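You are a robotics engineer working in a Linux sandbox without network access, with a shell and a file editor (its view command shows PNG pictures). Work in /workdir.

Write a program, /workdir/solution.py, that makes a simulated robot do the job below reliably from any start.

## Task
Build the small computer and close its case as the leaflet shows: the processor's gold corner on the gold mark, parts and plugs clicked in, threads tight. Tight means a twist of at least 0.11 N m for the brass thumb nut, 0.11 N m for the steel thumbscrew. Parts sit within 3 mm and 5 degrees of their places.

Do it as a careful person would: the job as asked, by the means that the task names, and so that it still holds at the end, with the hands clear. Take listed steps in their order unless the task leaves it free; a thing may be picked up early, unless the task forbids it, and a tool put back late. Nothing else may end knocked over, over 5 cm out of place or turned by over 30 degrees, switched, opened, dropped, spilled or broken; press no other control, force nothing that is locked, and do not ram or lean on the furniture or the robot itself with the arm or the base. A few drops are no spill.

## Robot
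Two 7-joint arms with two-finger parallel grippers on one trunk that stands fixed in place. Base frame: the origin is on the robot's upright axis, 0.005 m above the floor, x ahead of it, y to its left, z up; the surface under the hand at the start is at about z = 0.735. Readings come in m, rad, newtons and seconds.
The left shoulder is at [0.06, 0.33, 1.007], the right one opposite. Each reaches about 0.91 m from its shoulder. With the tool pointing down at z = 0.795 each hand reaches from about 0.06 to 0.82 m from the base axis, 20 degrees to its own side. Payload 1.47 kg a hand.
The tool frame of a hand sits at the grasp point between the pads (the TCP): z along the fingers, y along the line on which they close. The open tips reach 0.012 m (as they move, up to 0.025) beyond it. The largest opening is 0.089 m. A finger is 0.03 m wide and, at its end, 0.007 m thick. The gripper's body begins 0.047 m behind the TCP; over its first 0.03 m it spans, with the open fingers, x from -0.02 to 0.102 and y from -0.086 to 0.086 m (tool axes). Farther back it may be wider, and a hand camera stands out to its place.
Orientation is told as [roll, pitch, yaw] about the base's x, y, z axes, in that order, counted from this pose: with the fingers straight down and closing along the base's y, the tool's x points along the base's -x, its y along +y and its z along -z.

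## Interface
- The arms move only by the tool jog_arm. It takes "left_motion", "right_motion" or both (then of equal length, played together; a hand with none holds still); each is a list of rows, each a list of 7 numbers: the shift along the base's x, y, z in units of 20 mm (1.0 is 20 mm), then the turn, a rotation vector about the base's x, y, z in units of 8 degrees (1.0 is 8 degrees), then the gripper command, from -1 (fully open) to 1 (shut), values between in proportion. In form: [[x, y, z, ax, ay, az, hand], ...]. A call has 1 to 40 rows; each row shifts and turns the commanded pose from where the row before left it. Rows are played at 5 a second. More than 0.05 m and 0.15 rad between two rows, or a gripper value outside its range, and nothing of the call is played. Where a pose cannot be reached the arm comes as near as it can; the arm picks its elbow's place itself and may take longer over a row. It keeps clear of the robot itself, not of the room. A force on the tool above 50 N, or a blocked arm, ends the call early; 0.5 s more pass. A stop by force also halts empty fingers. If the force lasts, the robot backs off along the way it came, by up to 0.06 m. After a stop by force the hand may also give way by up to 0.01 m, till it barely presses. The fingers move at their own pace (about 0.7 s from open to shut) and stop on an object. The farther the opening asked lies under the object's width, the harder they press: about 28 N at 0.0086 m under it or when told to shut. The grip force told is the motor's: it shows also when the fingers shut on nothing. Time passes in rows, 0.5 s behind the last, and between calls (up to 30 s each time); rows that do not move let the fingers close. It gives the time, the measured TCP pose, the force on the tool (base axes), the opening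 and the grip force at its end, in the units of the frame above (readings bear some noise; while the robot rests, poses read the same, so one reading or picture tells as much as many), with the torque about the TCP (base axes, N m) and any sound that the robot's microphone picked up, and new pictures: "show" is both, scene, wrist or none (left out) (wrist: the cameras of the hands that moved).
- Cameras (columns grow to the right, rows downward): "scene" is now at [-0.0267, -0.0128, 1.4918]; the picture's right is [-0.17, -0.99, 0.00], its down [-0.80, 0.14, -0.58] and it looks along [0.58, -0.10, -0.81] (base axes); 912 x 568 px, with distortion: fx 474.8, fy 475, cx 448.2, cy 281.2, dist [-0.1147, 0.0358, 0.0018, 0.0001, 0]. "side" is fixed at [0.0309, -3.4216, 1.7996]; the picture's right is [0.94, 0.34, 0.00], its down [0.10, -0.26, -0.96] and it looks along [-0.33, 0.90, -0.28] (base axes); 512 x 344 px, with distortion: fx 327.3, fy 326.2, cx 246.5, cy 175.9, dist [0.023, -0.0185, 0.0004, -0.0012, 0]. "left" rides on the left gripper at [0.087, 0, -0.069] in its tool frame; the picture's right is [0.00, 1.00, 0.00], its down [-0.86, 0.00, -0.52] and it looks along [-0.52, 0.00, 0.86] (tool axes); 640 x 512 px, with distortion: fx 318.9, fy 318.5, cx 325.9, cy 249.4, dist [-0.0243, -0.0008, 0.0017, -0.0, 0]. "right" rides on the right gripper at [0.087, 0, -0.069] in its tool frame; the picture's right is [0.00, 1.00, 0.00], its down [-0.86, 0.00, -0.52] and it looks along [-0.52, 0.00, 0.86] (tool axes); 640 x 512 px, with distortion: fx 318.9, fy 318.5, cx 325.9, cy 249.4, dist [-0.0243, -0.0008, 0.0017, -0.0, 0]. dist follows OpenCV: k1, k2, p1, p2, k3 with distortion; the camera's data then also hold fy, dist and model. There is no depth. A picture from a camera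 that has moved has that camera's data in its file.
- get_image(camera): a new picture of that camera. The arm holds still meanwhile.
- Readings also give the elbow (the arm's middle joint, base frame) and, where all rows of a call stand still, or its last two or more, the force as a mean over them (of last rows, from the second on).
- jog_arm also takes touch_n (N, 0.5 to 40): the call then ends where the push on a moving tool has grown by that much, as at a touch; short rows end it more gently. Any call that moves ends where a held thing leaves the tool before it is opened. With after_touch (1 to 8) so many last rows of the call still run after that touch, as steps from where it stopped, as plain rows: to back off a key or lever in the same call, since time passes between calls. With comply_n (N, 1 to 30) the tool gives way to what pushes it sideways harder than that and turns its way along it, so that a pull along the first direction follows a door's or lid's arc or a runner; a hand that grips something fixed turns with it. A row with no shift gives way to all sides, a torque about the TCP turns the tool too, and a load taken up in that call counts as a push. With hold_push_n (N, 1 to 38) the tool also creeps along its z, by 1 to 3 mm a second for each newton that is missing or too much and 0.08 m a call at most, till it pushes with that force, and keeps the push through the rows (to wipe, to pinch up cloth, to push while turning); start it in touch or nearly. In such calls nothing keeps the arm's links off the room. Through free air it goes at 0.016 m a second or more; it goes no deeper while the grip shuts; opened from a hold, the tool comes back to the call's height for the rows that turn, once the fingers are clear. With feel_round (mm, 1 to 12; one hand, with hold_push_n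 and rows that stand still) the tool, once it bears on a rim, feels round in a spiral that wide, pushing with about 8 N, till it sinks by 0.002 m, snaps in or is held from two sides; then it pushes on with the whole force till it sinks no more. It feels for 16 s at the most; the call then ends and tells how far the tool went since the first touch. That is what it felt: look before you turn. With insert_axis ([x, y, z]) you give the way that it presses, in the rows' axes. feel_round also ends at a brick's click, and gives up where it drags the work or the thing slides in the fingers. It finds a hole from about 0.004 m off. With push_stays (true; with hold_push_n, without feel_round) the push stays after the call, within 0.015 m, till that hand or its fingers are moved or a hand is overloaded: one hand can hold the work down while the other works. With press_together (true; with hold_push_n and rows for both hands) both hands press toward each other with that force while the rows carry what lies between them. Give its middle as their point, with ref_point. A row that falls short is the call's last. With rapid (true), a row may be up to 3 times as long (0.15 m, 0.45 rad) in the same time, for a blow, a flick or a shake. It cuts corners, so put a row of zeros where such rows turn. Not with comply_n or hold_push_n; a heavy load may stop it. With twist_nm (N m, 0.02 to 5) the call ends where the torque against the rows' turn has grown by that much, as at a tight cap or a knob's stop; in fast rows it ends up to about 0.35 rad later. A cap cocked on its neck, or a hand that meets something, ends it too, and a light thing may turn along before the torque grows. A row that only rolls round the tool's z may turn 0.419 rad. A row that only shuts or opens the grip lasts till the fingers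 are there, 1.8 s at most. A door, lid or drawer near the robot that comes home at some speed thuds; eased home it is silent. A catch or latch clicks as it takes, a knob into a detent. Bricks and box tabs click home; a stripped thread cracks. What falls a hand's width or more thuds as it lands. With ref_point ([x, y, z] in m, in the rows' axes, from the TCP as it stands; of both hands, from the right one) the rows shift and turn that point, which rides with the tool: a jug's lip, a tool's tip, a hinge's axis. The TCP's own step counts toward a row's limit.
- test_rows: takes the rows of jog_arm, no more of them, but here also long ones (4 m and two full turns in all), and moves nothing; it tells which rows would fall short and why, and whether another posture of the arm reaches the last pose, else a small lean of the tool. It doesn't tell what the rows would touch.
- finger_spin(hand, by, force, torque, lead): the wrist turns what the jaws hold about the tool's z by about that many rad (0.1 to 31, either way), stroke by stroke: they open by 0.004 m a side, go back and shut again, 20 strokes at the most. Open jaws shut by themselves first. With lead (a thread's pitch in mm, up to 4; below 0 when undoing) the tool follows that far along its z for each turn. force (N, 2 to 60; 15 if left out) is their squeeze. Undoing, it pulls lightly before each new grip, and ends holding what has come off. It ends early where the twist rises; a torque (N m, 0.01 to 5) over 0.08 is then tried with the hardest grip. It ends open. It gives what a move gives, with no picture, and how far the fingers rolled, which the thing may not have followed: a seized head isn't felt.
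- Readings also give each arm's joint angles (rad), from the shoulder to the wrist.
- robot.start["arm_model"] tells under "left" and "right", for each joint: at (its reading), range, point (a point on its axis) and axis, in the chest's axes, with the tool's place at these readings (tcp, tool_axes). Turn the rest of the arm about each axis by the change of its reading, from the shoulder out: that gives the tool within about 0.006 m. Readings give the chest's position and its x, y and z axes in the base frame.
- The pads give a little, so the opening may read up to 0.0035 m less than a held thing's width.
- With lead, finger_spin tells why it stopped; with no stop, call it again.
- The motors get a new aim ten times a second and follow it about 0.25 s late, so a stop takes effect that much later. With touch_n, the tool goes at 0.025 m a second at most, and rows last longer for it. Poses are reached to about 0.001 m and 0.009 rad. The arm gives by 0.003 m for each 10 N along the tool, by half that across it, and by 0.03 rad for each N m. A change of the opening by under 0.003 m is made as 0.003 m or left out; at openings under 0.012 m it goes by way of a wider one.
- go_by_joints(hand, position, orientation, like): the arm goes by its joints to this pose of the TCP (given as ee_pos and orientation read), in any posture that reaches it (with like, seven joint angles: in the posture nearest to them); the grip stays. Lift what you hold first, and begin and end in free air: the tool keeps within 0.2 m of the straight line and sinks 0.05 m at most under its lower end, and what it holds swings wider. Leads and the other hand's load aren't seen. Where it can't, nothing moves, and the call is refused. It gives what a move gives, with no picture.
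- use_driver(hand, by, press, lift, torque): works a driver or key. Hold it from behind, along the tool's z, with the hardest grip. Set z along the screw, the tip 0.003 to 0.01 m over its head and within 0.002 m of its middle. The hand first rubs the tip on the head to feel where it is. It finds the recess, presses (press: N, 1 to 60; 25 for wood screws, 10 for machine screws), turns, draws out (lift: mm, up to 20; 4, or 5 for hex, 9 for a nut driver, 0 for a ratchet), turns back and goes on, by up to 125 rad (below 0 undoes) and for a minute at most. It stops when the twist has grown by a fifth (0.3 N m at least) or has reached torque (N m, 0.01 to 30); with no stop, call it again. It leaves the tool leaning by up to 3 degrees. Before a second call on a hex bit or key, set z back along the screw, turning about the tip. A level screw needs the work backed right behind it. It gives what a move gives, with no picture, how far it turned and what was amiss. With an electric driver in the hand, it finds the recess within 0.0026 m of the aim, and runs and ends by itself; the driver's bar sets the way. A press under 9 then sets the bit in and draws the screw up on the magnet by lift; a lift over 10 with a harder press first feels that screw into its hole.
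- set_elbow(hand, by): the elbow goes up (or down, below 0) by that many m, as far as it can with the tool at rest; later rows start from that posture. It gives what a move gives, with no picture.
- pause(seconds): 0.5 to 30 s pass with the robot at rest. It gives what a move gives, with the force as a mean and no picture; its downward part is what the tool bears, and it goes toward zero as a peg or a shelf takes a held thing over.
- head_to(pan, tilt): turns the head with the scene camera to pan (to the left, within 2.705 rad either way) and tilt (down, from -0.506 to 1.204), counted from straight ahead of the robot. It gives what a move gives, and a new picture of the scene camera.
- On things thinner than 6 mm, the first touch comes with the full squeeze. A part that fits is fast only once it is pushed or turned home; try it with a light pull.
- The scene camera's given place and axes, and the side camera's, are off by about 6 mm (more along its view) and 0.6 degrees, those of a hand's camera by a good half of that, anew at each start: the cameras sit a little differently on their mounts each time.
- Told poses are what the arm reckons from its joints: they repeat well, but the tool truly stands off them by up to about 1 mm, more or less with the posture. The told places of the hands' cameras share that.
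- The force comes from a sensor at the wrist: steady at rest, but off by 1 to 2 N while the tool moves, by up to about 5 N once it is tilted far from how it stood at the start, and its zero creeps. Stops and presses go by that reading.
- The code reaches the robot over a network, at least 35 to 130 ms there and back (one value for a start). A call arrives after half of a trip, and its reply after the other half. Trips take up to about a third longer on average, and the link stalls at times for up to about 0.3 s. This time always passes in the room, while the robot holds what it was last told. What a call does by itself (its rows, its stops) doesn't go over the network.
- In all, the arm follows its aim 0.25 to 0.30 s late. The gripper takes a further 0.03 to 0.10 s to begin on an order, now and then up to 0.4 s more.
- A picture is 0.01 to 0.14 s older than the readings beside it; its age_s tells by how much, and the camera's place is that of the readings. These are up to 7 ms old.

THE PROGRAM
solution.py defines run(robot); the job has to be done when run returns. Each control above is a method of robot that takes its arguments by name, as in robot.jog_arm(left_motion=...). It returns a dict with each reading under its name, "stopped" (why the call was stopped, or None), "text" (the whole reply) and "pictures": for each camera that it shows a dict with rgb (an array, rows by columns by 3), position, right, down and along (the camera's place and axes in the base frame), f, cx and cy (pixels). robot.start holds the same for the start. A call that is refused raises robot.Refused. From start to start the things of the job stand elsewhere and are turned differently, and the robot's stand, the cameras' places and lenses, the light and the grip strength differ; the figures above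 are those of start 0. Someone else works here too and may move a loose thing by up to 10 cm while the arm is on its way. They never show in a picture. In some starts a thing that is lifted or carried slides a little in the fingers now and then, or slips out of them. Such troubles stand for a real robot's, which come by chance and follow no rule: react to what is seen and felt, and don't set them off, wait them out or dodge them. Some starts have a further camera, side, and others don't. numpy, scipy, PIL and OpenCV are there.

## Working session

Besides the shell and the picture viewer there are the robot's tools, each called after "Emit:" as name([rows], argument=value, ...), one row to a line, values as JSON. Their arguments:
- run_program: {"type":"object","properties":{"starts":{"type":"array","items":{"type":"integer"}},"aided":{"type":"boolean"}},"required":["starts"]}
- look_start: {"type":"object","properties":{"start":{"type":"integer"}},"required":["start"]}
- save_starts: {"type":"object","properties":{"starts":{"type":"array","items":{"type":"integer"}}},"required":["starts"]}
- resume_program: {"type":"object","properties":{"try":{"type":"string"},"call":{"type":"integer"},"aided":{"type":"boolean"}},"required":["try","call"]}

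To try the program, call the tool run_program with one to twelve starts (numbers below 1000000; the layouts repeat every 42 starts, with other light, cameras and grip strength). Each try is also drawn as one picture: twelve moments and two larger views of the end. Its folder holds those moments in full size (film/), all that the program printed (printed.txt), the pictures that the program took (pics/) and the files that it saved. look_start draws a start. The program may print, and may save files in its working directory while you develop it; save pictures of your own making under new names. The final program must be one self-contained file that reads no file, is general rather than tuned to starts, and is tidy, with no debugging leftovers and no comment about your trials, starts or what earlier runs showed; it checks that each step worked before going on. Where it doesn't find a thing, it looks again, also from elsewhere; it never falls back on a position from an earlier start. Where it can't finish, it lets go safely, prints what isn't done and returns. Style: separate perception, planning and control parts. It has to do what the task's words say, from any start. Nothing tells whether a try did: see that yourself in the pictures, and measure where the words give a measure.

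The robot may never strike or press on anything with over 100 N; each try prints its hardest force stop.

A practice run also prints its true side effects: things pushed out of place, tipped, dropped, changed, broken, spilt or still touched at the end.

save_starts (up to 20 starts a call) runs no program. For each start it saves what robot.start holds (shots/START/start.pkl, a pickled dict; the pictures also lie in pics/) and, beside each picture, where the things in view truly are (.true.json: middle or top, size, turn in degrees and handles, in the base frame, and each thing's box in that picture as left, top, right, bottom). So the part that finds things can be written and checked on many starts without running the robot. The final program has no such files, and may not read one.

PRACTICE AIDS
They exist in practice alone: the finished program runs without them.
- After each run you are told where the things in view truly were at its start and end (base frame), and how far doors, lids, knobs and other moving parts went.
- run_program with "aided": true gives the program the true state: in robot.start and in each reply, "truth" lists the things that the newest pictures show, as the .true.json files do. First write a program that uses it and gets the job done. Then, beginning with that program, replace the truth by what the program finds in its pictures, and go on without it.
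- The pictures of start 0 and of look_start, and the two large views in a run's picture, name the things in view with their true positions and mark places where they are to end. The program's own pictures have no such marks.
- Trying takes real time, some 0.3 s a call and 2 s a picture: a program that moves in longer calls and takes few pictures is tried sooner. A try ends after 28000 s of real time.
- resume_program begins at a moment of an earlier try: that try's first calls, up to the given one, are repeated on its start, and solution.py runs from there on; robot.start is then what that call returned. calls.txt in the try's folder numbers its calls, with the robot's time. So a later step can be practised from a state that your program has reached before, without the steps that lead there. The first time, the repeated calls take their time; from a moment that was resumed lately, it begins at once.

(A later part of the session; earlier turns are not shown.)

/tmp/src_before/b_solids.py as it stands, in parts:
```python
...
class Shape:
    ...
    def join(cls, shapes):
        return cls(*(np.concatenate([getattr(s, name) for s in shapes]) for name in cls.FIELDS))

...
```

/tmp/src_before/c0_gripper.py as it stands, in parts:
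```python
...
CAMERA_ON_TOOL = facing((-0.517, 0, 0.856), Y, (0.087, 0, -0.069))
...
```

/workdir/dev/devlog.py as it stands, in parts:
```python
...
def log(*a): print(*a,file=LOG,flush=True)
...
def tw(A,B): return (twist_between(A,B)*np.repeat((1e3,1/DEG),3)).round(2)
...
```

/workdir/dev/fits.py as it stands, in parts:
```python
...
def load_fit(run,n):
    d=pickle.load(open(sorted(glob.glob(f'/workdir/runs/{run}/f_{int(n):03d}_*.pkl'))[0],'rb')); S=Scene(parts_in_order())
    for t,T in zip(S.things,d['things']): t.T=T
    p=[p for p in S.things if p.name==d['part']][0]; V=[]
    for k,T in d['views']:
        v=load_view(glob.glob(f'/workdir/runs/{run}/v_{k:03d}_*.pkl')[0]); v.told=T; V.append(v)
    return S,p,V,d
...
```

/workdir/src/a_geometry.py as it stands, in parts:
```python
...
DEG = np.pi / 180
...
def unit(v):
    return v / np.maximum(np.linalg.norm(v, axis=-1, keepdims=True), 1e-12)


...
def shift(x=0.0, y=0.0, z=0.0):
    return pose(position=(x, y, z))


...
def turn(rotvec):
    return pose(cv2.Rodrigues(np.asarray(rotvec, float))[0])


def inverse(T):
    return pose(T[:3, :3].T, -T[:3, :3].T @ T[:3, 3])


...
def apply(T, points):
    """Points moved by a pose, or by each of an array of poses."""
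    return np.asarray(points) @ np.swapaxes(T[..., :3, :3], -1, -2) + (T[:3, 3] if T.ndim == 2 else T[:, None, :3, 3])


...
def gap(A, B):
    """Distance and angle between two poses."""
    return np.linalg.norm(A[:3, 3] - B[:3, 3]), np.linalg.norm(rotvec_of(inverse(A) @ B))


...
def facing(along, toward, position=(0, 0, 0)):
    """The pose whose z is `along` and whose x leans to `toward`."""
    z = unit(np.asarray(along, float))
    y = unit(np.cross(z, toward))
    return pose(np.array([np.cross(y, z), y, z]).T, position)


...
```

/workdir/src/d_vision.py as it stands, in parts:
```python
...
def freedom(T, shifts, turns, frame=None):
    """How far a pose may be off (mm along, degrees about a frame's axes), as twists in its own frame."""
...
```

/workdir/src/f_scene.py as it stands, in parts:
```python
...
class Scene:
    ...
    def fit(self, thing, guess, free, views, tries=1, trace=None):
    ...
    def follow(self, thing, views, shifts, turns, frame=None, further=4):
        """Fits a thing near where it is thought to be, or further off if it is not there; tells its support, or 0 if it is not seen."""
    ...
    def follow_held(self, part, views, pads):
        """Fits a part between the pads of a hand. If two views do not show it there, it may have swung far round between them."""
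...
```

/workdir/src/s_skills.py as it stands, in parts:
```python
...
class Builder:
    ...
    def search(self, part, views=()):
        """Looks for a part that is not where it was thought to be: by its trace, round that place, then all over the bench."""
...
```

```bash
cd /workdir && sed -n 100,113p src/c1_shapes.py; sed -n 120,177p src/e_detect.py; export OMP_NUM_THREADS=1 && n=$(ls runs/031_start110/f_*cooler* | sed 's/.*f_\([0-9]*\)_.*/\1/' | sed 's/^0*//' | sort -n | tr '\n' ' ') && echo $n && python3 dev/fits.py 031_start110 $(echo $n | cut -d' ' -f1,2,4,11-20) size=380 cols=5 pad=30
```

```text
LEAFLET = Shape.of(moved(turn(Y * 30 * DEG), box((0, 2), 420, (0, 297), WHITE)),
                   *(box((x, 150), 420, (0, 1.7 * x), GREY, sharp=False) for x in (25, 60, 100)))
FLOOR = Shape.of(box(9000, 9000, (-20, 0), (150, 140, 115), sharp=False))
DISK_RACK = Shape.of(box(116, 90, (0, 4), GREY), *(well(span(x, 8), span(0, 71.2), (4, 29.4), 2.7, GREY) for x in (-40, 0, 40)))
PROCESSOR = Shape.of(box(40, 40, (0, 1.9), CARD_GREEN), box(37, 37, (1.9, 4.8), (185, 182, 185)))
COOLER = Shape.of(box(58, 57, (3, 25.5), ZINC), box(58, 58, (25.5, 39.8), BLACK), box(36, 36, (0, 3), ORANGE, sharp=False),
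                  box(106, 16, (1.5, 3.2), STEEL), spot(44, 0, 3.2, 5), spot(-44, 0, 3.2, 5), spot(0, 0, 39.8, 22, DARK))
HEAT_SINK = Shape.of(box(32, 32, (0, 4), COPPER), *(box(32, span(y, 1.4), (4, 19.7), COPPER) for y in np.linspace(-15.3, 15.3, 8)))
NUT = Shape.of(rod(0, 0, (0, 38.6), 8, BRASS), thumb_head(38.6, 48, 48.8, BRASS))
SCREW = Shape.of(rod(0, 0, (0, 8.3), 3.5, NICKEL), rod(0, 0, (8.3, 12), 10.5, NICKEL), thumb_head(12, 21.5, 22, NICKEL))
CELL = Shape.of(moved(shift_mm(z=10) @ turn(Y * np.pi / 2), rod(0, 0, 3.2, 20, STEEL)))
MEMORY = Shape.of(box(133, 1.4, (0, 31.5), BOARD_GREEN), box(124, 6.8, (8, 34), BLUE))
SOUND_CARD, NETWORK_CARD = card_shape((140, 35, 35), BLACK, 21), card_shape(CARD_GREEN, STEEL, 35)
DISK = Shape.of(box(7, 70, (0, 100), DARK), box(7.1, 60, (27, 95.5), (175, 172, 165), hard=False))
    side = np.sign(eye[0])
    angle, radius = np.meshgrid(np.linspace(0, 2 * np.pi, 112, endpoint=False), np.arange(14.5, 27, 1.5))
    face = np.dstack([np.full_like(angle, 12.5 * side), radius * np.cos(angle), radius * np.sin(angle)])
    points = apply(T, (face + 30 * Z) * MM)
    solid = Shape.join([FAN.at(T), scenery, view.blinds]).cast(view.eye, unit(points - view.eye).reshape(-1, 3))[1].reshape(angle.shape)
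    seen = (solid > 0) & (solid < len(FAN)) & view.shows(view.project(points))
    x, y, z = (eye + np.multiply.outer((np.linspace(-9, 7.5, 12) - eye[0]) / (12.5 * side - eye[0]), face - eye)).transpose(3, 1, 2, 0)
    out = np.hypot(y, z) - 20
    clear = seen & (out.min(2) > -7) & (np.abs(face[..., 1:]).min(2) > 3.5)
    if clear.sum() < 50:
        return 0.0
    red, _, blue = np.log(view.sample(view.project(points)) + 15).transpose(2, 0, 1)
    struts = np.mean(((red - ndimage.uniform_filter1d(red, 16, axis=1, mode="wrap") - 0.3) * seen)[:, ::28]) * side
    swirl = np.unwrap(np.arctan2(z, y)) / DEG - 1.4 - (2.37 - 0.059 * out + 0.024 * x) * x + (1.11 + 0.168 * out) * out
    on_blade = np.any((np.diff(swirl // (360 / 7)) != 0) & (out[..., 1:] < 7.2), 2)[clear]
    tint = (blue - red)[clear] - (blue - red)[clear].mean()
    return unit(eye)[0] ** 2 * (struts + on_blade @ np.tanh(tint / (tint.std() + 0.01)) / seen.size)


def surface_colours(shape, T, places, view, scenery):
    """The logarithms of the colours at some places (mm) on a shape, weighted by nearness; zeros unless the view shows them all."""
    points = apply(T, np.array(places) * MM)
    depth, pixels = np.linalg.norm(points - view.eye, axis=1), view.project(points)
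    free = Shape.join([shape.at(T), scenery, view.blinds]).cast(view.eye, unit(points - view.eye))[0] > depth - 0.002
    return np.log(view.sample(pixels[None])[0] + 15) / depth.mean() if np.all(free & view.shows(pixels)) else 0 * points


def gold_likeness(T, view, scenery):
    """How much yellower than the rest of the processor's lid a view is where a pose has its gold corner."""
    red, green, blue = surface_colours(PROCESSOR, T, [(-16, 16, 4.8), (-13, 16, 4.8), (-16, 13, 4.8), (0, 15, 4.8)], view, scenery).T
    yellow = (red + green) / 2 - blue
    return max(0, yellow[:3].mean() - yellow[3] - 0.4)


def edge_likeness(shape, T, view, scenery):
    """How many more of a shape's edges than by chance a view shows where a pose has them."""
    fit = fit_shape(shape, T, freedom(T, 0.5, 0.5), [view], scenery, 3, 0)
    return fit.count * (fit.support - 0.28)


def contact_likeness(T, view, scenery):
    """How well a view shows a memory module's strip of contacts, and the dark notch in it, where a pose has them."""
    red = surface_colours(MEMORY, T, [(x, 0, 2.2) for x in (6.5, 7.7, 8.9, -6.5, -7.7, -8.9)], view, scenery)[:, 0]
    return red[3:].min() - red[:3].min() + 0.1 * edge_likeness(MEMORY, T, view, scenery)


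@dataclass
class Markings:
    """The ways round that a part's outline does not tell apart, how a view is scored for each, and what a missing click counts."""
    ways: list
    likeness: Callable
    doubt: float = 0.0


MARKINGS = {FAN: Markings(FAN_TURNS, fan_likeness, 0.2), PROCESSOR: Markings(turns(4), gold_likeness),
            MEMORY: Markings([face @ side for face in turns(2, X, 21) for side in turns(2)], contact_likeness, 5),
            HEAT_SINK: Markings([face @ side for face in turns(2, X, 9.85) for side in turns(4)[:2]],
                                functools.partial(edge_likeness, HEAT_SINK))}
108 122 125 152 176 200 204 242 266 290 330 335 344 345 359 365
```

View /tmp/m.png

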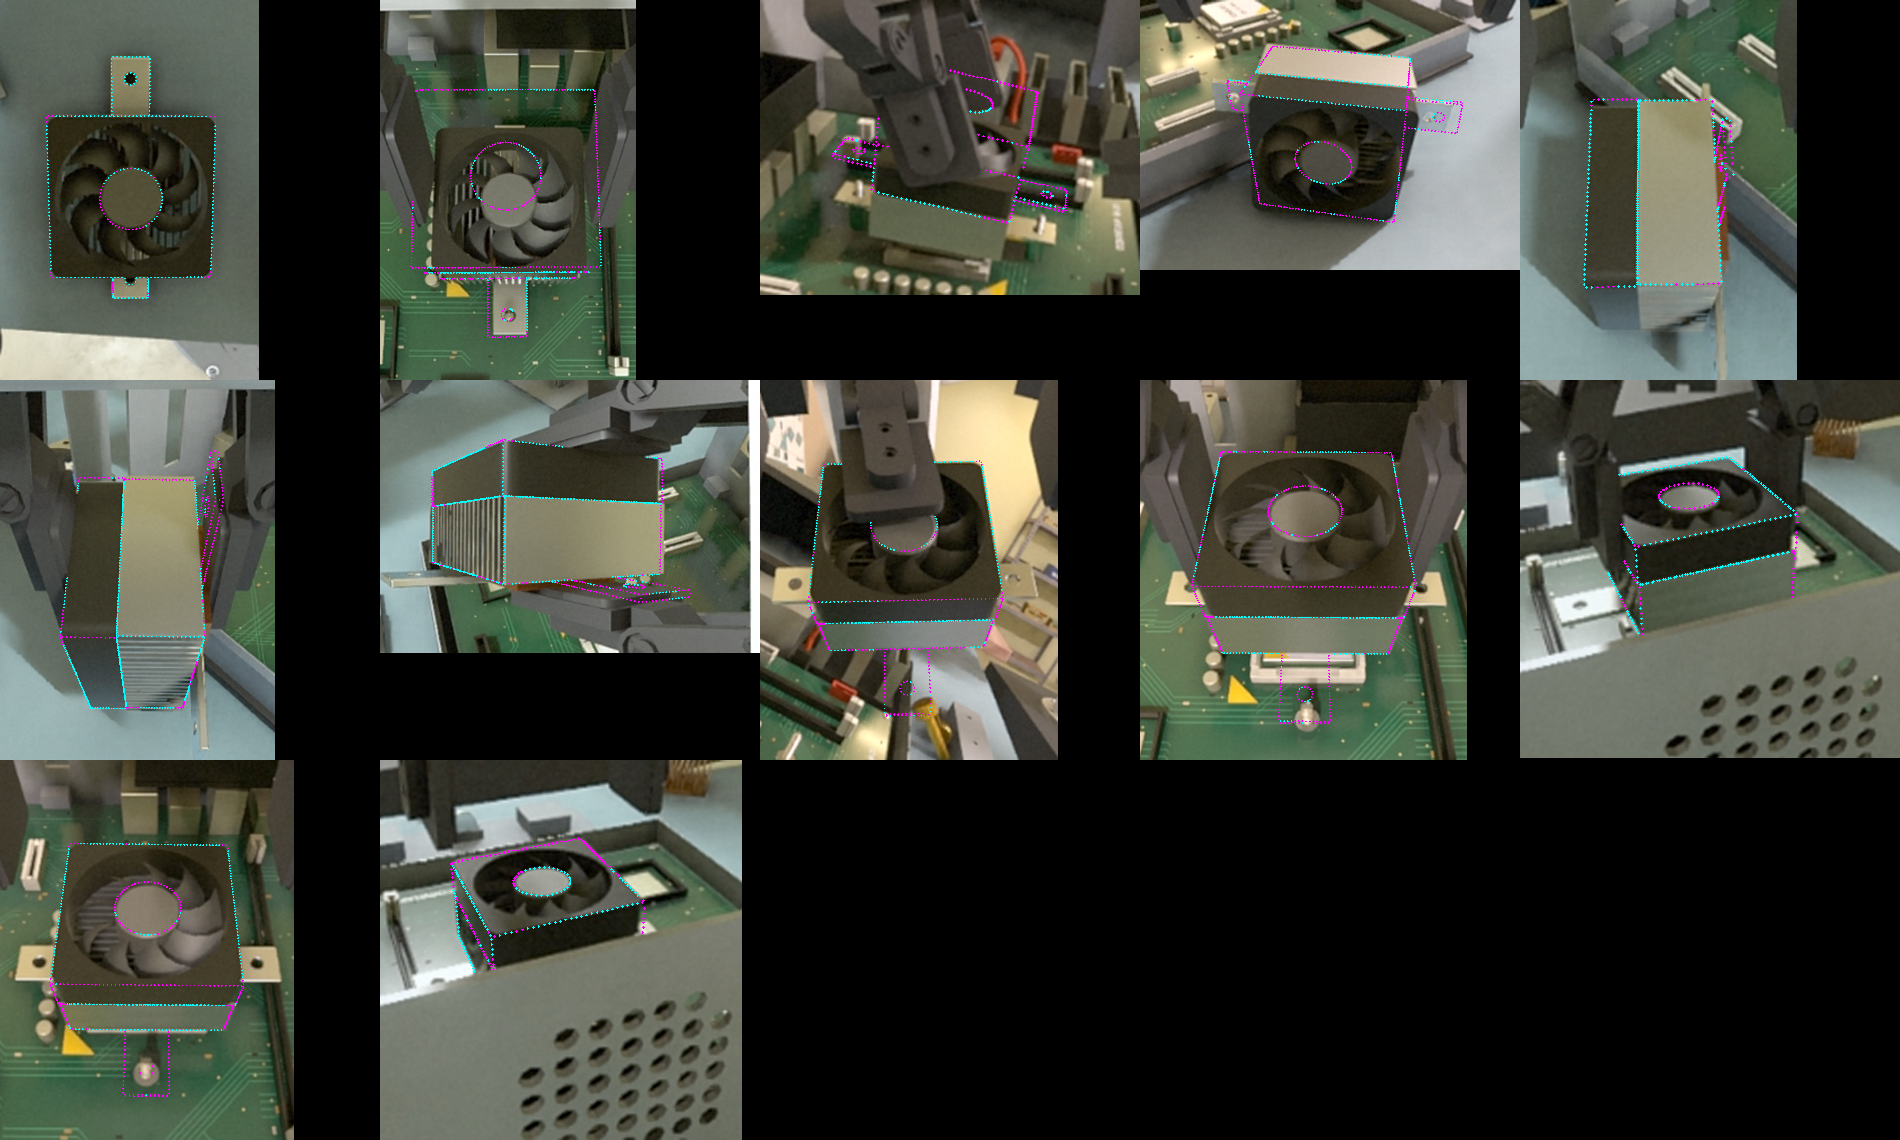

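```bash
cd /workdir && cat > dev/t_held.py <<'E'
import glob,re,sys,collections,numpy as np
D=collections.defaultdict(list); odd=[]
for f in sorted(glob.glob('/workdir/runs/0[123][0-9]*/log.txt')):
    if not any('/'+r in f for r in sys.argv[1:]): continue
    L=[re.sub(r'\s+',' ',l).replace('[ ','[').replace(' ]',']') for l in open(f)]
    on=False
    for i,l in enumerate(L):
        if l.startswith(' watch'): on=True
        m=re.search(r'follow (.*) near (\S+) far (\S+) c (\S+) n \d+ moved \[(.*)\]',l)
        if m and on:
            on=False; v=np.array([float(x) for x in m.group(5).split()]); s=max(float(m.group(2)),float(m.group(3)))
            k=' '.join(m.group(1).split()[-1:]) if 'plug' not in m.group(1) else m.group(1)
            D[k].append(s)
            if s<0.36 or np.linalg.norm(v[:3])>4.5 or abs(v[4])>4: odd.append('%s@%d %s %s/%s %s %s'%(f.split('/')[-2].replace('_start',':'),i+1,k,m.group(2),m.group(3),v[[0,2,4]].round(1),L[i+1][:50] if 'swung' in L[i+1] else ''))
for k,v in D.items(): print(k,len(v),np.percentile(v,(0,5,25,50,100)).round(2))
print('\n'.join(odd))
E
python3 dev/t_held.py 018 022 025 027 031
```

```text
processor 45 [0.49 0.51 0.59 0.63 0.76]
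cooler 45 [0.33 0.43 0.47 0.49 0.55]
nut 91 [0.47 0.59 0.62 0.65 0.75]
cell 44 [0.69 0.7  0.77 0.82 0.93]
sink 46 [0.16 0.44 0.52 0.57 0.77]
module 88 [0.57 0.59 0.65 0.69 0.8 ]
card 92 [0.15 0.38 0.54 0.57 0.74]
fan 50 [0.49 0.56 0.6  0.63 0.67]
data plug 43 [0.44 0.49 0.54 0.57 0.65]
power plug 52 [0.27 0.37 0.43 0.49 0.64]
disk 118 [0.37 0.51 0.59 0.63 0.76]
hood 43 [0.39 0.47 0.56 0.65 0.76]
thumbscrew 87 [0.34 0.43 0.55 0.59 0.67]
018:22@213 nut 0.43/0.47 [-0.1 -0.2  4.4] 
018:22@436 nut 0.49/0.60 [ 2.5 -3.4 -4. ] 
018:22@1351 thumbscrew 0.45/0.51 [-1.3  2.5  5.6] 
018:23@1044 fan 0.48/0.49 [ 1.8 -1.4  4.6] 
018:23@1178 power plug 0.27/0.29 [-1.4  1.9 -0.3] 
018:25@235 nut 0.57/0.66 [-0.8 -2.5  4. ] 
018:25@1560 thumbscrew 0.45/0.55 [ 0.4  0.2 -5.9] 
018:27@416 nut 0.32/0.49 [-4.3  4.8  7.8] 
018:30@253 nut 0.61/0.63 [-0.5 -1.6  4.1] 
018:30@1253 power plug 0.27/0.25 [0.4 0.3 0.8] 
018:31@710 sink 0.16/0.14 [-0.7  0.5  1.8] 
018:31@863 sink 0.18/0.21 [0.2 2.4 3. ] 
018:31@1263 data plug 0.44/0.55 [ 5.4  0.5 -2.4] 
025:66@1087 fan 0.66/0.67 [-0.4 -3.4 -7. ] 
025:67@883 card 0.15/0.25 [ 3.3  6.7 -0.1] 
025:67@931 card 0.14/0.15 [ 1.4 -1.  -2. ] 
025:67@977 card 0.20/0.20 [-0.8 -2.7 -1.7] 
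025:67@2138 data plug 0.42/0.52 [-3.8  3.7 13. ] 
025:67@2515 thumbscrew 0.28/0.48 [ 2.3 -4.4 10.6] 
025:69@171 cooler 0.27/0.48 [ 1.4  6.7 -0.5] 
025:69@1128 data plug 0.54/0.59 [-0.4 -1.1 -7.3] 
025:71@1067 data plug 0.54/0.65 [-2.6  5.3  6.4] 
025:71@1150 power plug 0.42/0.64 [-4.4  3.5 -1.7] 
025:72@895 card 0.13/0.21 [ 1.9 -1.7 -3.3] 
025:72@944 card 0.11/0.17 [ 0.9 -2.2  4.3] 
025:73@221 nut 0.52/0.70 [ 5.  -5.  -2.8] 
025:73@1398 thumbscrew 0.44/0.59 [-5.   3.3 -3.4] 
025:73@1709 thumbscrew 0.45/0.56 [-3.1  2.7  7.2] 
025:85@440 nut 0.47/0.62 [ 5.9 -5.2 -3.2] 
025:85@1670 thumbscrew 0.47/0.62 [-5.   3.  -4.9] 
025:85@1802 thumbscrew 0.25/0.38 [-2.8  1.5 11.9] 
025:86@1422 hood 0.35/0.56 [ 8.8  0.6 -2.9] 
025:86@1501 thumbscrew 0.29/0.38 [ -0.4   1.3 -10.2] 
025:86@1751 thumbscrew 0.23/0.44 [-1.5  0.5 -7.4] 
025:86@1885 thumbscrew 0.29/0.34 [-1.9  0.8  6.6] 
025:87@646 cell 0.52/0.71 [-0.   3.  -1.2] 
025:87@1124 power plug 0.35/0.21 [ 0.7 -2.2  0.6] 
025:87@1620 thumbscrew 0.41/0.59 [ 1.  -2.3 -7.5] 
027:88@1033 fan 0.58/0.59 [ 1.4 -1.6 -5.8] 
027:88@1832 thumbscrew 0.49/0.50 [ 1.5 -2.9  4.5] 
027:90@419 nut 0.53/0.63 [-3.2  3.7 -4.4] 
027:92@368 processor 0.42/0.62 [  2.2   5.6 -15.8] 
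027:92@1820 disk 0.50/0.67 [-0.1  4.6  0.2] 
027:92@1958 hood 0.55/0.56 [-2.7  4.1  1.7] 
027:92@1991 hood 0.55/0.56 [-1.8  5.2  0.5] 
027:92@2046 thumbscrew 0.55/0.61 [ 0.6  2.3 -4.7] 
027:99@1191 disk 0.57/0.72 [ 1.3  5.7 -3.1] 
031:100@194 cooler 0.32/0.51 [ 0.1  6.2 -0.1] 
031:100@1402 power plug 0.42/0.52 [-4.4  1.3 -0.6] 
031:101@122 processor 0.49/0.54 [  2.1   2.8 -11.1] 
031:103@978 card 0.58/0.59 [ 1.1  0.8 -4.2] 
031:103@1473 hood 0.57/0.68 [-8.   1.2  4.4] 
031:106@716 module 0.40/0.69 [ 0.3 12.9 -1.8] 
031:106@786 module 0.49/0.69 [ 0.9  6.1 -0.1] 
031:106@1226 disk 0.58/0.59 [0.6 4.8 0.2] 
031:107@1575 power plug 0.30/0.43 [-6.2  7.1  1.9] 
031:108@862 module 0.36/0.68 [ 1.6  6.  -0.5] 
031:110@177 cooler 0.29/0.33 [ 5.2 -4.9 -3.9] 
031:110@744 nut 0.32/0.52 [  7.    9.1 -15.5] 
031:110@1002 sink 0.37/0.54 [-0.9 -3.5  6. ] 
031:110@1876 disk 0.51/0.57 [-0.6  5.   0.5] 
```

```bash
cd /workdir && sed -n 1,60p dev/devlog.py | cut -c1-220; cat > dev/t_h1.py <<'E'
exec(open('/workdir/dev/fits.py').read())
S,p,V,d=load_fit('031_start100',1079); S2,p2,V2,d2=load_fit('031_start100',1080)
pads=V[0].T@inverse(CAMERA_ON_TOOL)@shift(z=.015); T0=p.T
for views in (V,V+V2):
  for sh,tu in (((4,1.6,4),(2,8,2)),((2,1,2),(2,8,2)),((2,1,2),(5,8,5)),((3,.5,3),(.5,6,.5))):
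    for a in (-15,0,15):
        T=pads@turn(Y*a*DEG)@inverse(pads)@T0
        f=S.fit(p,T,freedom(T,sh,tu,pads),views,3); print(len(views),sh,tu,a,round(f.support,2),tw(pads,f.T@inverse(T0)@pads))
E
OMP_NUM_THREADS=1 python3 dev/t_h1.py
```

```text
import pickle, time, traceback, os, sys
cv2.setNumThreads(1)
LOG=open('log.txt','w')
np.set_printoptions(precision=2,suppress=True,linewidth=200,legacy='1.25')
def log(*a): print(*a,file=LOG,flush=True)
NCALL=[0]; TAG=['survey']
PLAIN=('time','stopped','text','pictures','short','truth','chest position','chest axes','head pan, tilt')
def pp(T): return np.r_[T[:3,3]*1e3,Rotation.from_matrix(T[:3,:3]).as_euler('xyz',degrees=True)].round(1)
def tw(A,B): return (twist_between(A,B)*np.repeat((1e3,1/DEG),3)).round(2)
def log_call(hand,control,aim,arguments,reply):
    NCALL[0]+=1
    extra={k:v for k,v in reply.items() if k not in PLAIN and not k.startswith(('left_','right_','stopped','stops so')) and 'joints allow' not in k}
    opts={k:v for k,v in arguments.items() if k not in('hand','position','orientation','like','insert_axis') and 'motion' not in k}
    if 'like' in arguments and np.abs(hand.joints-arguments['like']).max()>0.12: extra['UNLIKE']=(hand.joints-arguments['like']).round(2).tolist()
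    log('      #%d t=%.1f'%(NCALL[0],reply['time']),hand.side[0].upper(),control[:3],opts or '','p',(hand.T[:3,3]*1e3).round(1),'err',None if aim is None else ((hand.T-aim)[:3,3]*1e3).round(1),'F',hand.force.round(1),'w 
def save_view(v,hand):
    NCALL[0]+=1; v.n=NCALL[0]
    pickle.dump(dict(touch=None,rgb=v.rgb,told=v.told,K=v.K,dist=v.dist,tool=hand.T,width=hand.width,side=hand.side,q=hand.joints,tag=TAG[0],blinds=[getattr(v.blinds,n) for n in Shape.FIELDS]),open('v_%03d_%s_%s.pkl'%(NC
def note_fit(scene,part,fit,views):
    if views: pickle.dump(dict(part=part.name,guess=part.T,T=fit.T,views=[(v.n,v.T) for v in views],things=[t.T for t in scene.things]),open('f_%03d_%s%s.pkl'%(NCALL[0],TAG[0],'' if isinstance(part,Part) else '_holder'),
def note_trace(B,part,pairs,views):
    pickle.dump(dict(part=part.name,former=B.overview.T,pairs=[(a.n,b.n) for a,b in pairs],views=[v.n for v in views],things=[(t.T,getattr(t,'home',None),getattr(t,'seated',0),t.misses) for t in B.scene.things]),open('t_
1 (4, 1.6, 4) (2, 8, 2) -15 0.53 [ 3.02  1.91 -8.97  0.7  -0.72 -0.03]
1 (4, 1.6, 4) (2, 8, 2) 0 0.58 [ 1.89  1.41 -2.47  0.88  7.18  0.47]
1 (4, 1.6, 4) (2, 8, 2) 15 0.54 [ 3.09  1.62 -3.86  0.17 10.34  0.63]
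1 (2, 1, 2) (2, 8, 2) -15 0.44 [ 3.32  1.84 -3.23  2.62 -6.62 -0.17]
1 (2, 1, 2) (2, 8, 2) 0 0.49 [ 0.39  1.13 -0.69 -0.45  0.65 -0.58]
1 (2, 1, 2) (2, 8, 2) 15 0.58 [ 2.1   1.47 -2.67  0.63  7.67  0.46]
1 (2, 1, 2) (5, 8, 5) -15 0.43 [ 0.15  1.99 -1.69  6.15 -2.38 -0.24]
1 (2, 1, 2) (5, 8, 5) 0 0.58 [ 1.88  1.45 -2.52  0.88  7.36  0.45]
1 (2, 1, 2) (5, 8, 5) 15 0.58 [ 1.91  1.43 -2.49  0.75  7.24  0.45]
1 (3, 0.5, 3) (0.5, 6, 0.5) -15 0.49 [ 0.39  0.88 -0.7  -0.35  0.65 -0.28]
1 (3, 0.5, 3) (0.5, 6, 0.5) 0 0.54 [ 0.18  1.18 -0.32 -0.05 -2.58  0.  ]
1 (3, 0.5, 3) (0.5, 6, 0.5) 15 0.5 [ 0.47  0.86 -0.7  -0.25  0.7  -0.26]
2 (4, 1.6, 4) (2, 8, 2) -15 0.42 [ 3.02  1.84 -2.35  4.44 -2.76 -0.25]
2 (4, 1.6, 4) (2, 8, 2) 0 0.56 [ 0.36  0.3  -0.77 -1.58 -2.45 -0.16]
2 (4, 1.6, 4) (2, 8, 2) 15 0.51 [-0.45  0.41 -0.38 -2.03 -1.73 -0.47]
2 (2, 1, 2) (2, 8, 2) -15 0.59 [ 0.22  1.25 -0.74 -1.59 -2.46 -0.36]
2 (2, 1, 2) (2, 8, 2) 0 0.57 [ 0.33  0.5  -0.75 -1.63 -2.42 -0.45]
2 (2, 1, 2) (2, 8, 2) 15 0.32 [-1.31  0.54  0.74 -0.49 -2.22 -0.78]
2 (2, 1, 2) (5, 8, 5) -15 0.42 [ 3.21  1.92 -2.47  5.26 -2.58 -0.32]
2 (2, 1, 2) (5, 8, 5) 0 0.58 [ 0.31  0.48 -0.74 -1.7  -2.42 -0.46]
2 (2, 1, 2) (5, 8, 5) 15 0.32 [-1.4   0.49  0.72 -0.74 -2.22 -0.72]
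2 (3, 0.5, 3) (0.5, 6, 0.5) -15 0.47 [-0.31  0.41 -1.08 -0.8  -2.66 -0.23]
2 (3, 0.5, 3) (0.5, 6, 0.5) 0 0.59 [ 0.41  1.11 -0.92 -1.1  -2.53 -0.02]
2 (3, 0.5, 3) (0.5, 6, 0.5) 15 0.41 [ 0.51  0.89 -0.8  -0.27  0.88 -0.3 ]
```

```bash
cd /workdir && cat dev/keep.sh; for r in 018 022 025 027 028 029 030 031; do echo $r $(ls runs/${r}_*/f_*.pkl 2>/dev/null| wc -l) $(ls runs/${r}_*/v_*.pkl 2>/dev/null | wc -l); done; df -h . | tail -1; cat > dev/t_take.py <<'E'
import glob,re,sys,collections,numpy as np
D=collections.defaultdict(list); odd=[]
for f in sorted(glob.glob('/workdir/runs/0[123][0-9]*/log.txt')):
    if not any('/'+r in f for r in sys.argv[1:]): continue
    L=[re.sub(r'\s+',' ',l).replace('[ ','[').replace(' ]',']') for l in open(f)]
    on=0
    for i,l in enumerate(L):
        if l.startswith(' hand over'): on=1
        if 'FAILED' in l or 'seat cost' in l: on=0
        m=re.search(r'follow (.*) near (\S+) far (\S+) c (\S+) n \d+ moved \[(.*)\]',l)
        if m and on:
            v=np.array([float(x) for x in m.group(5).split()]); s=max(float(m.group(2)),float(m.group(3)))
            k=' '.join(m.group(1).split()[-1:]) if 'plug' not in m.group(1) else m.group(1)
            if on==1: g=(s,v); on=2; continue
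            on=0; D[k].append((g[0],s,np.hypot(*v[:2])))
            if s<0.4 or g[0]<0.42 or np.hypot(*v[:2])>3.5: odd.append('%s@%d %s G%.2f %s T%.2f %s %s'%(f.split('/')[-2].replace('_start',':'),i+1,k,g[0],g[1][[0,2,4]].round(1),s,v[:2].round(1),next((x[26:45] for x in L[i:i+12] if 'FAILED' in x),'')))
for k,v in D.items(): print(k,len(v),*np.percentile(v,(0,10,50,100),axis=0).round(2).T)
print('\n'.join(odd))
E
python3 dev/t_take.py 022 025 027 028 029 030 031
```

```text
#!/bin/bash
# copies the surveys of a run into known/
for d in /workdir/runs/$1_start*; do n=${d##*start}; [ -f $d/known.pkl ] && cp $d/known.pkl /workdir/known/$n.pkl && cp $d/known_start.pkl /workdir/known/${n}_start.pkl; done
018 739 898
022 0 0
025 1038 2935
027 1208 3251
028 147 666
029 114 622
030 133 420
031 1161 3275
/dev/vda        252G   22G   60G  27% /
nut 76 [0.   0.49 0.68 0.89] [0.09 0.61 0.72 0.86] [0.1  0.44 1.27 4.82]
fan 24 [0.7  0.72 0.78 0.9 ] [0.66 0.71 0.78 0.86] [0.02 0.2  0.69 1.8 ]
thumbscrew 51 [0.   0.   0.59 0.75] [0.34 0.47 0.66 0.87] [0.19 0.3  0.97 5.71]
data plug 38 [0.59 0.65 0.71 0.78] [0.41 0.5  0.57 0.67] [0.22 0.42 1.44 3.43]
power plug 45 [0.46 0.49 0.54 0.7 ] [0.15 0.16 0.74 0.85] [0.47 0.75 1.6  6.49]
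processor 9 [0.56 0.59 0.74 0.84] [0.24 0.48 0.65 0.79] [0.46 0.62 2.03 7.79]
module 1 [0.67 0.67 0.67 0.67] [0.88 0.88 0.88 0.88] [1.19 1.19 1.19 1.19]
cooler 1 [0.64 0.64 0.64 0.64] [0.49 0.49 0.49 0.49] [0.84 0.84 0.84 0.84]
card 1 [0.47 0.47 0.47 0.47] [0.68 0.68 0.68 0.68] [1.17 1.17 1.17 1.17]
027:88@1194 power plug G0.56 [ 2.4 -2.5  8.5] T0.15 [-2.5  2. ] the fingers met som
027:88@1211 power plug G0.51 [ 0.4 -0.2  0.6] T0.27 [0.8 1.5] 
027:90@1430 thumbscrew G0.00 [-0. -0.  0.] T0.58 [ 0.5 -0.3] 
027:92@294 processor G0.74 [ 4.6 -6.5  3.9] T0.77 [ 1.  -3.7] 
027:92@538 processor G0.56 [ 0.9 -0.3 -2.4] T0.24 [-0.4  2.4] the fingers missed 
027:92@606 processor G0.60 [-2.6  4.4 -5.7] T0.59 [-6.   4.6] the fingers missed 
027:92@628 processor G0.74 [-0.1 -0.1 -0.4] T0.65 [-5.7  5.3] 
027:93@408 nut G0.70 [ 3.3 -0.8 -0.8] T0.86 [-2.4  3.8] 
027:93@1607 thumbscrew G0.00 [-0.  0. -0.] T0.77 [-0.4 -0.5] 
027:94@1460 thumbscrew G0.00 [0. 0. 0.] T0.65 [-0.6 -0.6] 
027:97@1427 thumbscrew G0.00 [ 0. -0.  0.] T0.38 [-0.2  1.4] 
027:98@1164 power plug G0.49 [ 2.4 -1.8  7.9] T0.15 [-3.8  3.1] 
028:94@610 power plug G0.56 [ 3.1 -2.7  8.4] T0.15 [-2.4  0.4] the fingers met som
028:94@636 power plug G0.53 [0.2 0.3 0.3] T0.22 [-2.5 -1.5] 
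030:88@151 power plug G0.57 [-2.8  4.1 -2.6] T0.82 [ 4.7 -1.1] 
030:95@92 power plug G0.57 [ 2.9 -1.4 10.3] T0.20 [-5.   3.8] the fingers met som
030:95@106 power plug G0.55 [ 0.6 -0.   0.4] T0.17 [-5.7 -0. ] the fingers met som
030:95@122 power plug G0.53 [ 0.2 -0.3 -0.9] T0.22 [-2.5 -6. ] the fingers met som
030:95@137 power plug G0.53 [-0.1  0.1  0.1] T0.19 [-2.7  1.4] 
031:100@1327 power plug G0.58 [ 2.3 -2.3  7.5] T0.15 [-2.7  1.3] the fingers met som
031:100@1348 power plug G0.55 [0.6 0.  0.9] T0.16 [ 1.9 -0.3] the fingers met som
031:100@1368 power plug G0.54 [-0.6 -0.6 -0. ] T0.24 [-2.4 -5.7] the fingers met som
031:100@1386 power plug G0.53 [-0.4  0.8 -0.4] T0.25 [-3.3 -1.5] 
031:102@1646 thumbscrew G0.51 [0.2 0.4 0.6] T0.76 [1.9 3.7] 
031:104@287 nut G0.73 [ 4.7 -3.3  0.6] T0.75 [-3.2 -3.4] 
031:104@473 nut G0.70 [ 1.1 -0.6  1.8] T0.73 [-0.2  3.6] 
031:104@1550 thumbscrew G0.00 [0. 0. 0.] T0.72 [-0.4  1.7] 
031:106@1603 thumbscrew G0.38 [0.1 0.1 0.6] T0.82 [0.1 0.4] 
031:107@424 nut G0.41 [ 1.2  1.1 -1.3] T0.78 [ 1.6 -0.3] 
031:108@1925 thumbscrew G0.44 [-0.   0.   0.4] T0.34 [4.4 3.6] 
031:109@213 nut G0.00 [-0.  0. -0.] T0.79 [-1.4 -2.6] 
031:109@1405 thumbscrew G0.00 [0. 0. 0.] T0.74 [-0.1 -0.2] 
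031:110@687 nut G0.48 [0.7 1.2 3.3] T0.13 [ 0.1 -3.4] the fingers missed 
031:110@708 nut G0.54 [ 2.5 -2.2  7.6] T0.24 [-4.   2.7] the fingers missed 
031:110@729 nut G0.53 [-2.8 -1.2 12.3] T0.09 [0.7 1.6] 
031:110@759 nut G0.81 [-0.6 -0.4  0.4] T0.26 [1.2 2.8] 
031:110@1776 power plug G0.55 [ 0.2 -0.4  0.4] T0.74 [-3.8 -0.5] 
```

```bash
cd /workdir && cat > dev/t_h2.py <<'E'
exec(open('/workdir/dev/fits.py').read())
log=lambda *a:None; note_fit=lambda *a:None
for run in sorted(os.path.basename(d) for r in sys.argv[1:] for d in glob.glob(f'/workdir/runs/{r}_*')):
    L=open(f'/workdir/runs/{run}/log.txt').read().split('\n')
    ns={int(os.path.basename(f).split('_')[1]) for f in glob.glob(f'/workdir/runs/{run}/f_*.pkl')}
    for n in sorted(ns):
        if n+1 not in ns: continue
        S,p,V,d=load_fit(run,n); S2,p2,V2,d2=load_fit(run,n+1)
        if len(V)!=1 or len(V2)!=1 or p.name!=p2.name or gap(V[0].T,V2[0].T)[1]<.3: continue
        pads=V[0].T@inverse(CAMERA_ON_TOOL)@shift(z=.015); T0=p.T; out=[]; Ts=[]
        for views in (V,V+V2):
            p.T=T0; S.follow_held(p,views,pads); a=p.T
            s=S.follow(p,V2,(1.2,1.2,.5),.7,facing(unit(p.centre-V2[0].eye),Z,p.centre),(3,3,2,1,1,1)); Ts.append(p.T); out.append(s)
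        g=gap(*Ts); g=(np.linalg.norm(apply(Ts[0],p.middle)-apply(Ts[1],p.middle))*1e3,np.degrees(np.arccos(min(1,Ts[0][:3,2]@Ts[1][:3,2]))) if p.pitch else g[1]/DEG)
        print(run.replace('_start',':'),n,p.name.split()[-1] if 'plug' not in p.name else p.name[:4],'%.2f %.2f d %.1f a %.1f'%(*out,*g),flush=True)
E
export OMP_NUM_THREADS=1; (python3 dev/t_h2.py 027 028 029 > /tmp/h2a.txt 2>&1 & python3 dev/t_h2.py 030 031 > /tmp/h2b.txt 2>&1; wait); cat /tmp/h2[ab].txt | awk '{n[$3]++; a[$3]+=$4; b[$3]+=$5} END{for(k in n) print k,n[k],a[k]/n[k],b[k]/n[k]}'; cat /tmp/h2[ab].txt | awk '$4-$5>0.08||$5-$4>0.08||$7>2.5||$9>4||$5<0.4'
```

```text
cooler 1 0.49 0.49
processor 9 0.665556 0.705556
powe 45 0.536222 0.670667
fan 20 0.76 0.7615
nut 69 0.675797 0.698841
thumbscrew 48 0.645 0.66
module 1 0.8 0.87
card 1 0.69 0.68
data 38 0.572632 0.577895
027:88 928 powe 0.00 0.60 d 7.1 a 10.6
027:88 942 powe 0.00 0.73 d 6.7 a 10.4
027:89 320 nut 0.66 0.66 d 5.0 a 1.9
027:89 809 data 0.49 0.60 d 3.0 a 4.8
027:90 315 nut 0.48 0.57 d 6.6 a 4.7
027:92 453 processor 0.36 0.37 d 2.8 a 5.0
027:92 516 processor 0.61 0.83 d 2.1 a 7.0
027:92 533 processor 0.65 0.78 d 0.3 a 6.9
027:92 1792 thumbscrew 0.72 0.90 d 0.7 a 1.7
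027:93 156 nut 0.52 0.66 d 2.6 a 4.0
027:94 1304 thumbscrew 0.73 0.72 d 3.4 a 1.5
027:95 1207 thumbscrew 0.71 0.85 d 0.3 a 2.5
027:96 1228 thumbscrew 0.31 0.00 d 5.2 a 3.0
027:96 1242 thumbscrew 0.46 0.39 d 2.4 a 4.9
027:96 1415 thumbscrew 0.77 0.79 d 1.7 a 4.5
027:97 183 nut 0.57 0.63 d 2.7 a 3.7
027:97 819 data 0.41 0.45 d 4.0 a 0.8
027:98 899 powe 0.00 0.68 d 5.4 a 8.9
027:98 1154 thumbscrew 0.59 0.82 d 1.1 a 3.8
027:99 149 nut 0.49 0.61 d 8.3 a 1.1
028:94 537 powe 0.00 0.84 d 7.9 a 10.9
028:94 557 powe 0.00 0.00 d 0.2 a 0.2
029:91 87 powe 0.00 0.83 d 8.3 a 12.0
029:95 80 powe 0.56 0.71 d 0.8 a 1.0
029:96 180 powe 0.62 0.62 d 3.3 a 0.7
030:88 25 data 0.55 0.52 d 3.7 a 1.0
030:95 81 powe 0.49 0.70 d 9.7 a 1.2
030:95 93 powe 0.00 0.00 d 0.1 a 0.1
030:95 107 powe 0.00 0.00 d 1.0 a 1.1
030:95 120 powe 0.00 0.79 d 7.7 a 10.8
031:100 181 nut 0.65 0.75 d 1.0 a 2.9
031:100 1079 powe 0.41 0.86 d 4.0 a 8.5
031:100 1097 powe 0.00 0.00 d 0.8 a 0.8
031:100 1114 powe 0.00 0.62 d 8.7 a 10.0
031:100 1129 powe 0.00 0.00 d 0.3 a 0.3
031:101 815 data 0.52 0.66 d 3.1 a 1.7
031:104 394 nut 0.66 0.60 d 2.8 a 1.8
031:107 327 nut 0.43 0.77 d 3.4 a 4.5
031:108 1422 thumbscrew 0.49 0.62 d 3.5 a 5.7
031:108 1464 thumbscrew 0.34 0.38 d 2.4 a 4.5
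031:110 577 nut 0.00 0.00 d 4.3 a 7.9
031:110 595 nut 0.00 0.00 d 3.9 a 6.7
031:110 613 nut 0.00 0.00 d 0.6 a 13.0
031:110 637 nut 0.00 0.61 d 10.1 a 8.1
031:110 650 nut 0.63 0.74 d 4.0 a 0.4
031:110 1329 data 0.57 0.56 d 2.9 a 0.7
031:111 844 data 0.62 0.59 d 3.0 a 0.4
031:111 1406 thumbscrew 0.56 0.66 d 0.9 a 3.5
```

```bash
cd /workdir; ls; wc -l src/*.py; cat build.sh
```

```text
backups
build.sh
dev
known
old
pics
runs
shots
solution.py
solution_backup_1647.py
src
start0
   118 src/a_geometry.py
   153 src/b_solids.py
    34 src/c0_gripper.py
   115 src/c1_shapes.py
   161 src/c2_parts.py
   214 src/d_vision.py
   177 src/e_detect.py
    86 src/ee_trace.py
   304 src/f_scene.py
    90 src/k_kinematics.py
   138 src/m_paths.py
   353 src/n_grasps.py
   167 src/r_hand.py
   646 src/s_skills.py
    28 src/t_job.py
  2784 total
#!/bin/bash
# usage: build.sh [dev-main.py] ; FINAL=1 strips #DEV lines
cd /workdir
python3 - "$@" <<'P'
import sys,glob,os
parts=[open(f).read().rstrip('\n') for f in sorted(glob.glob('src/*.py'))]
if os.environ.get('FINAL'):
    text='\n'.join(l for l in '\n\n\n'.join(parts).split('\n') if not l.endswith('#DEV'))+'\n'
else:
    text='\n\n\n'.join(parts+[open(f).read() for f in ['dev/devlog.py']+sys.argv[1:]])
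open('solution.py','w').write(text); compile(text,'solution.py','exec')
P
```

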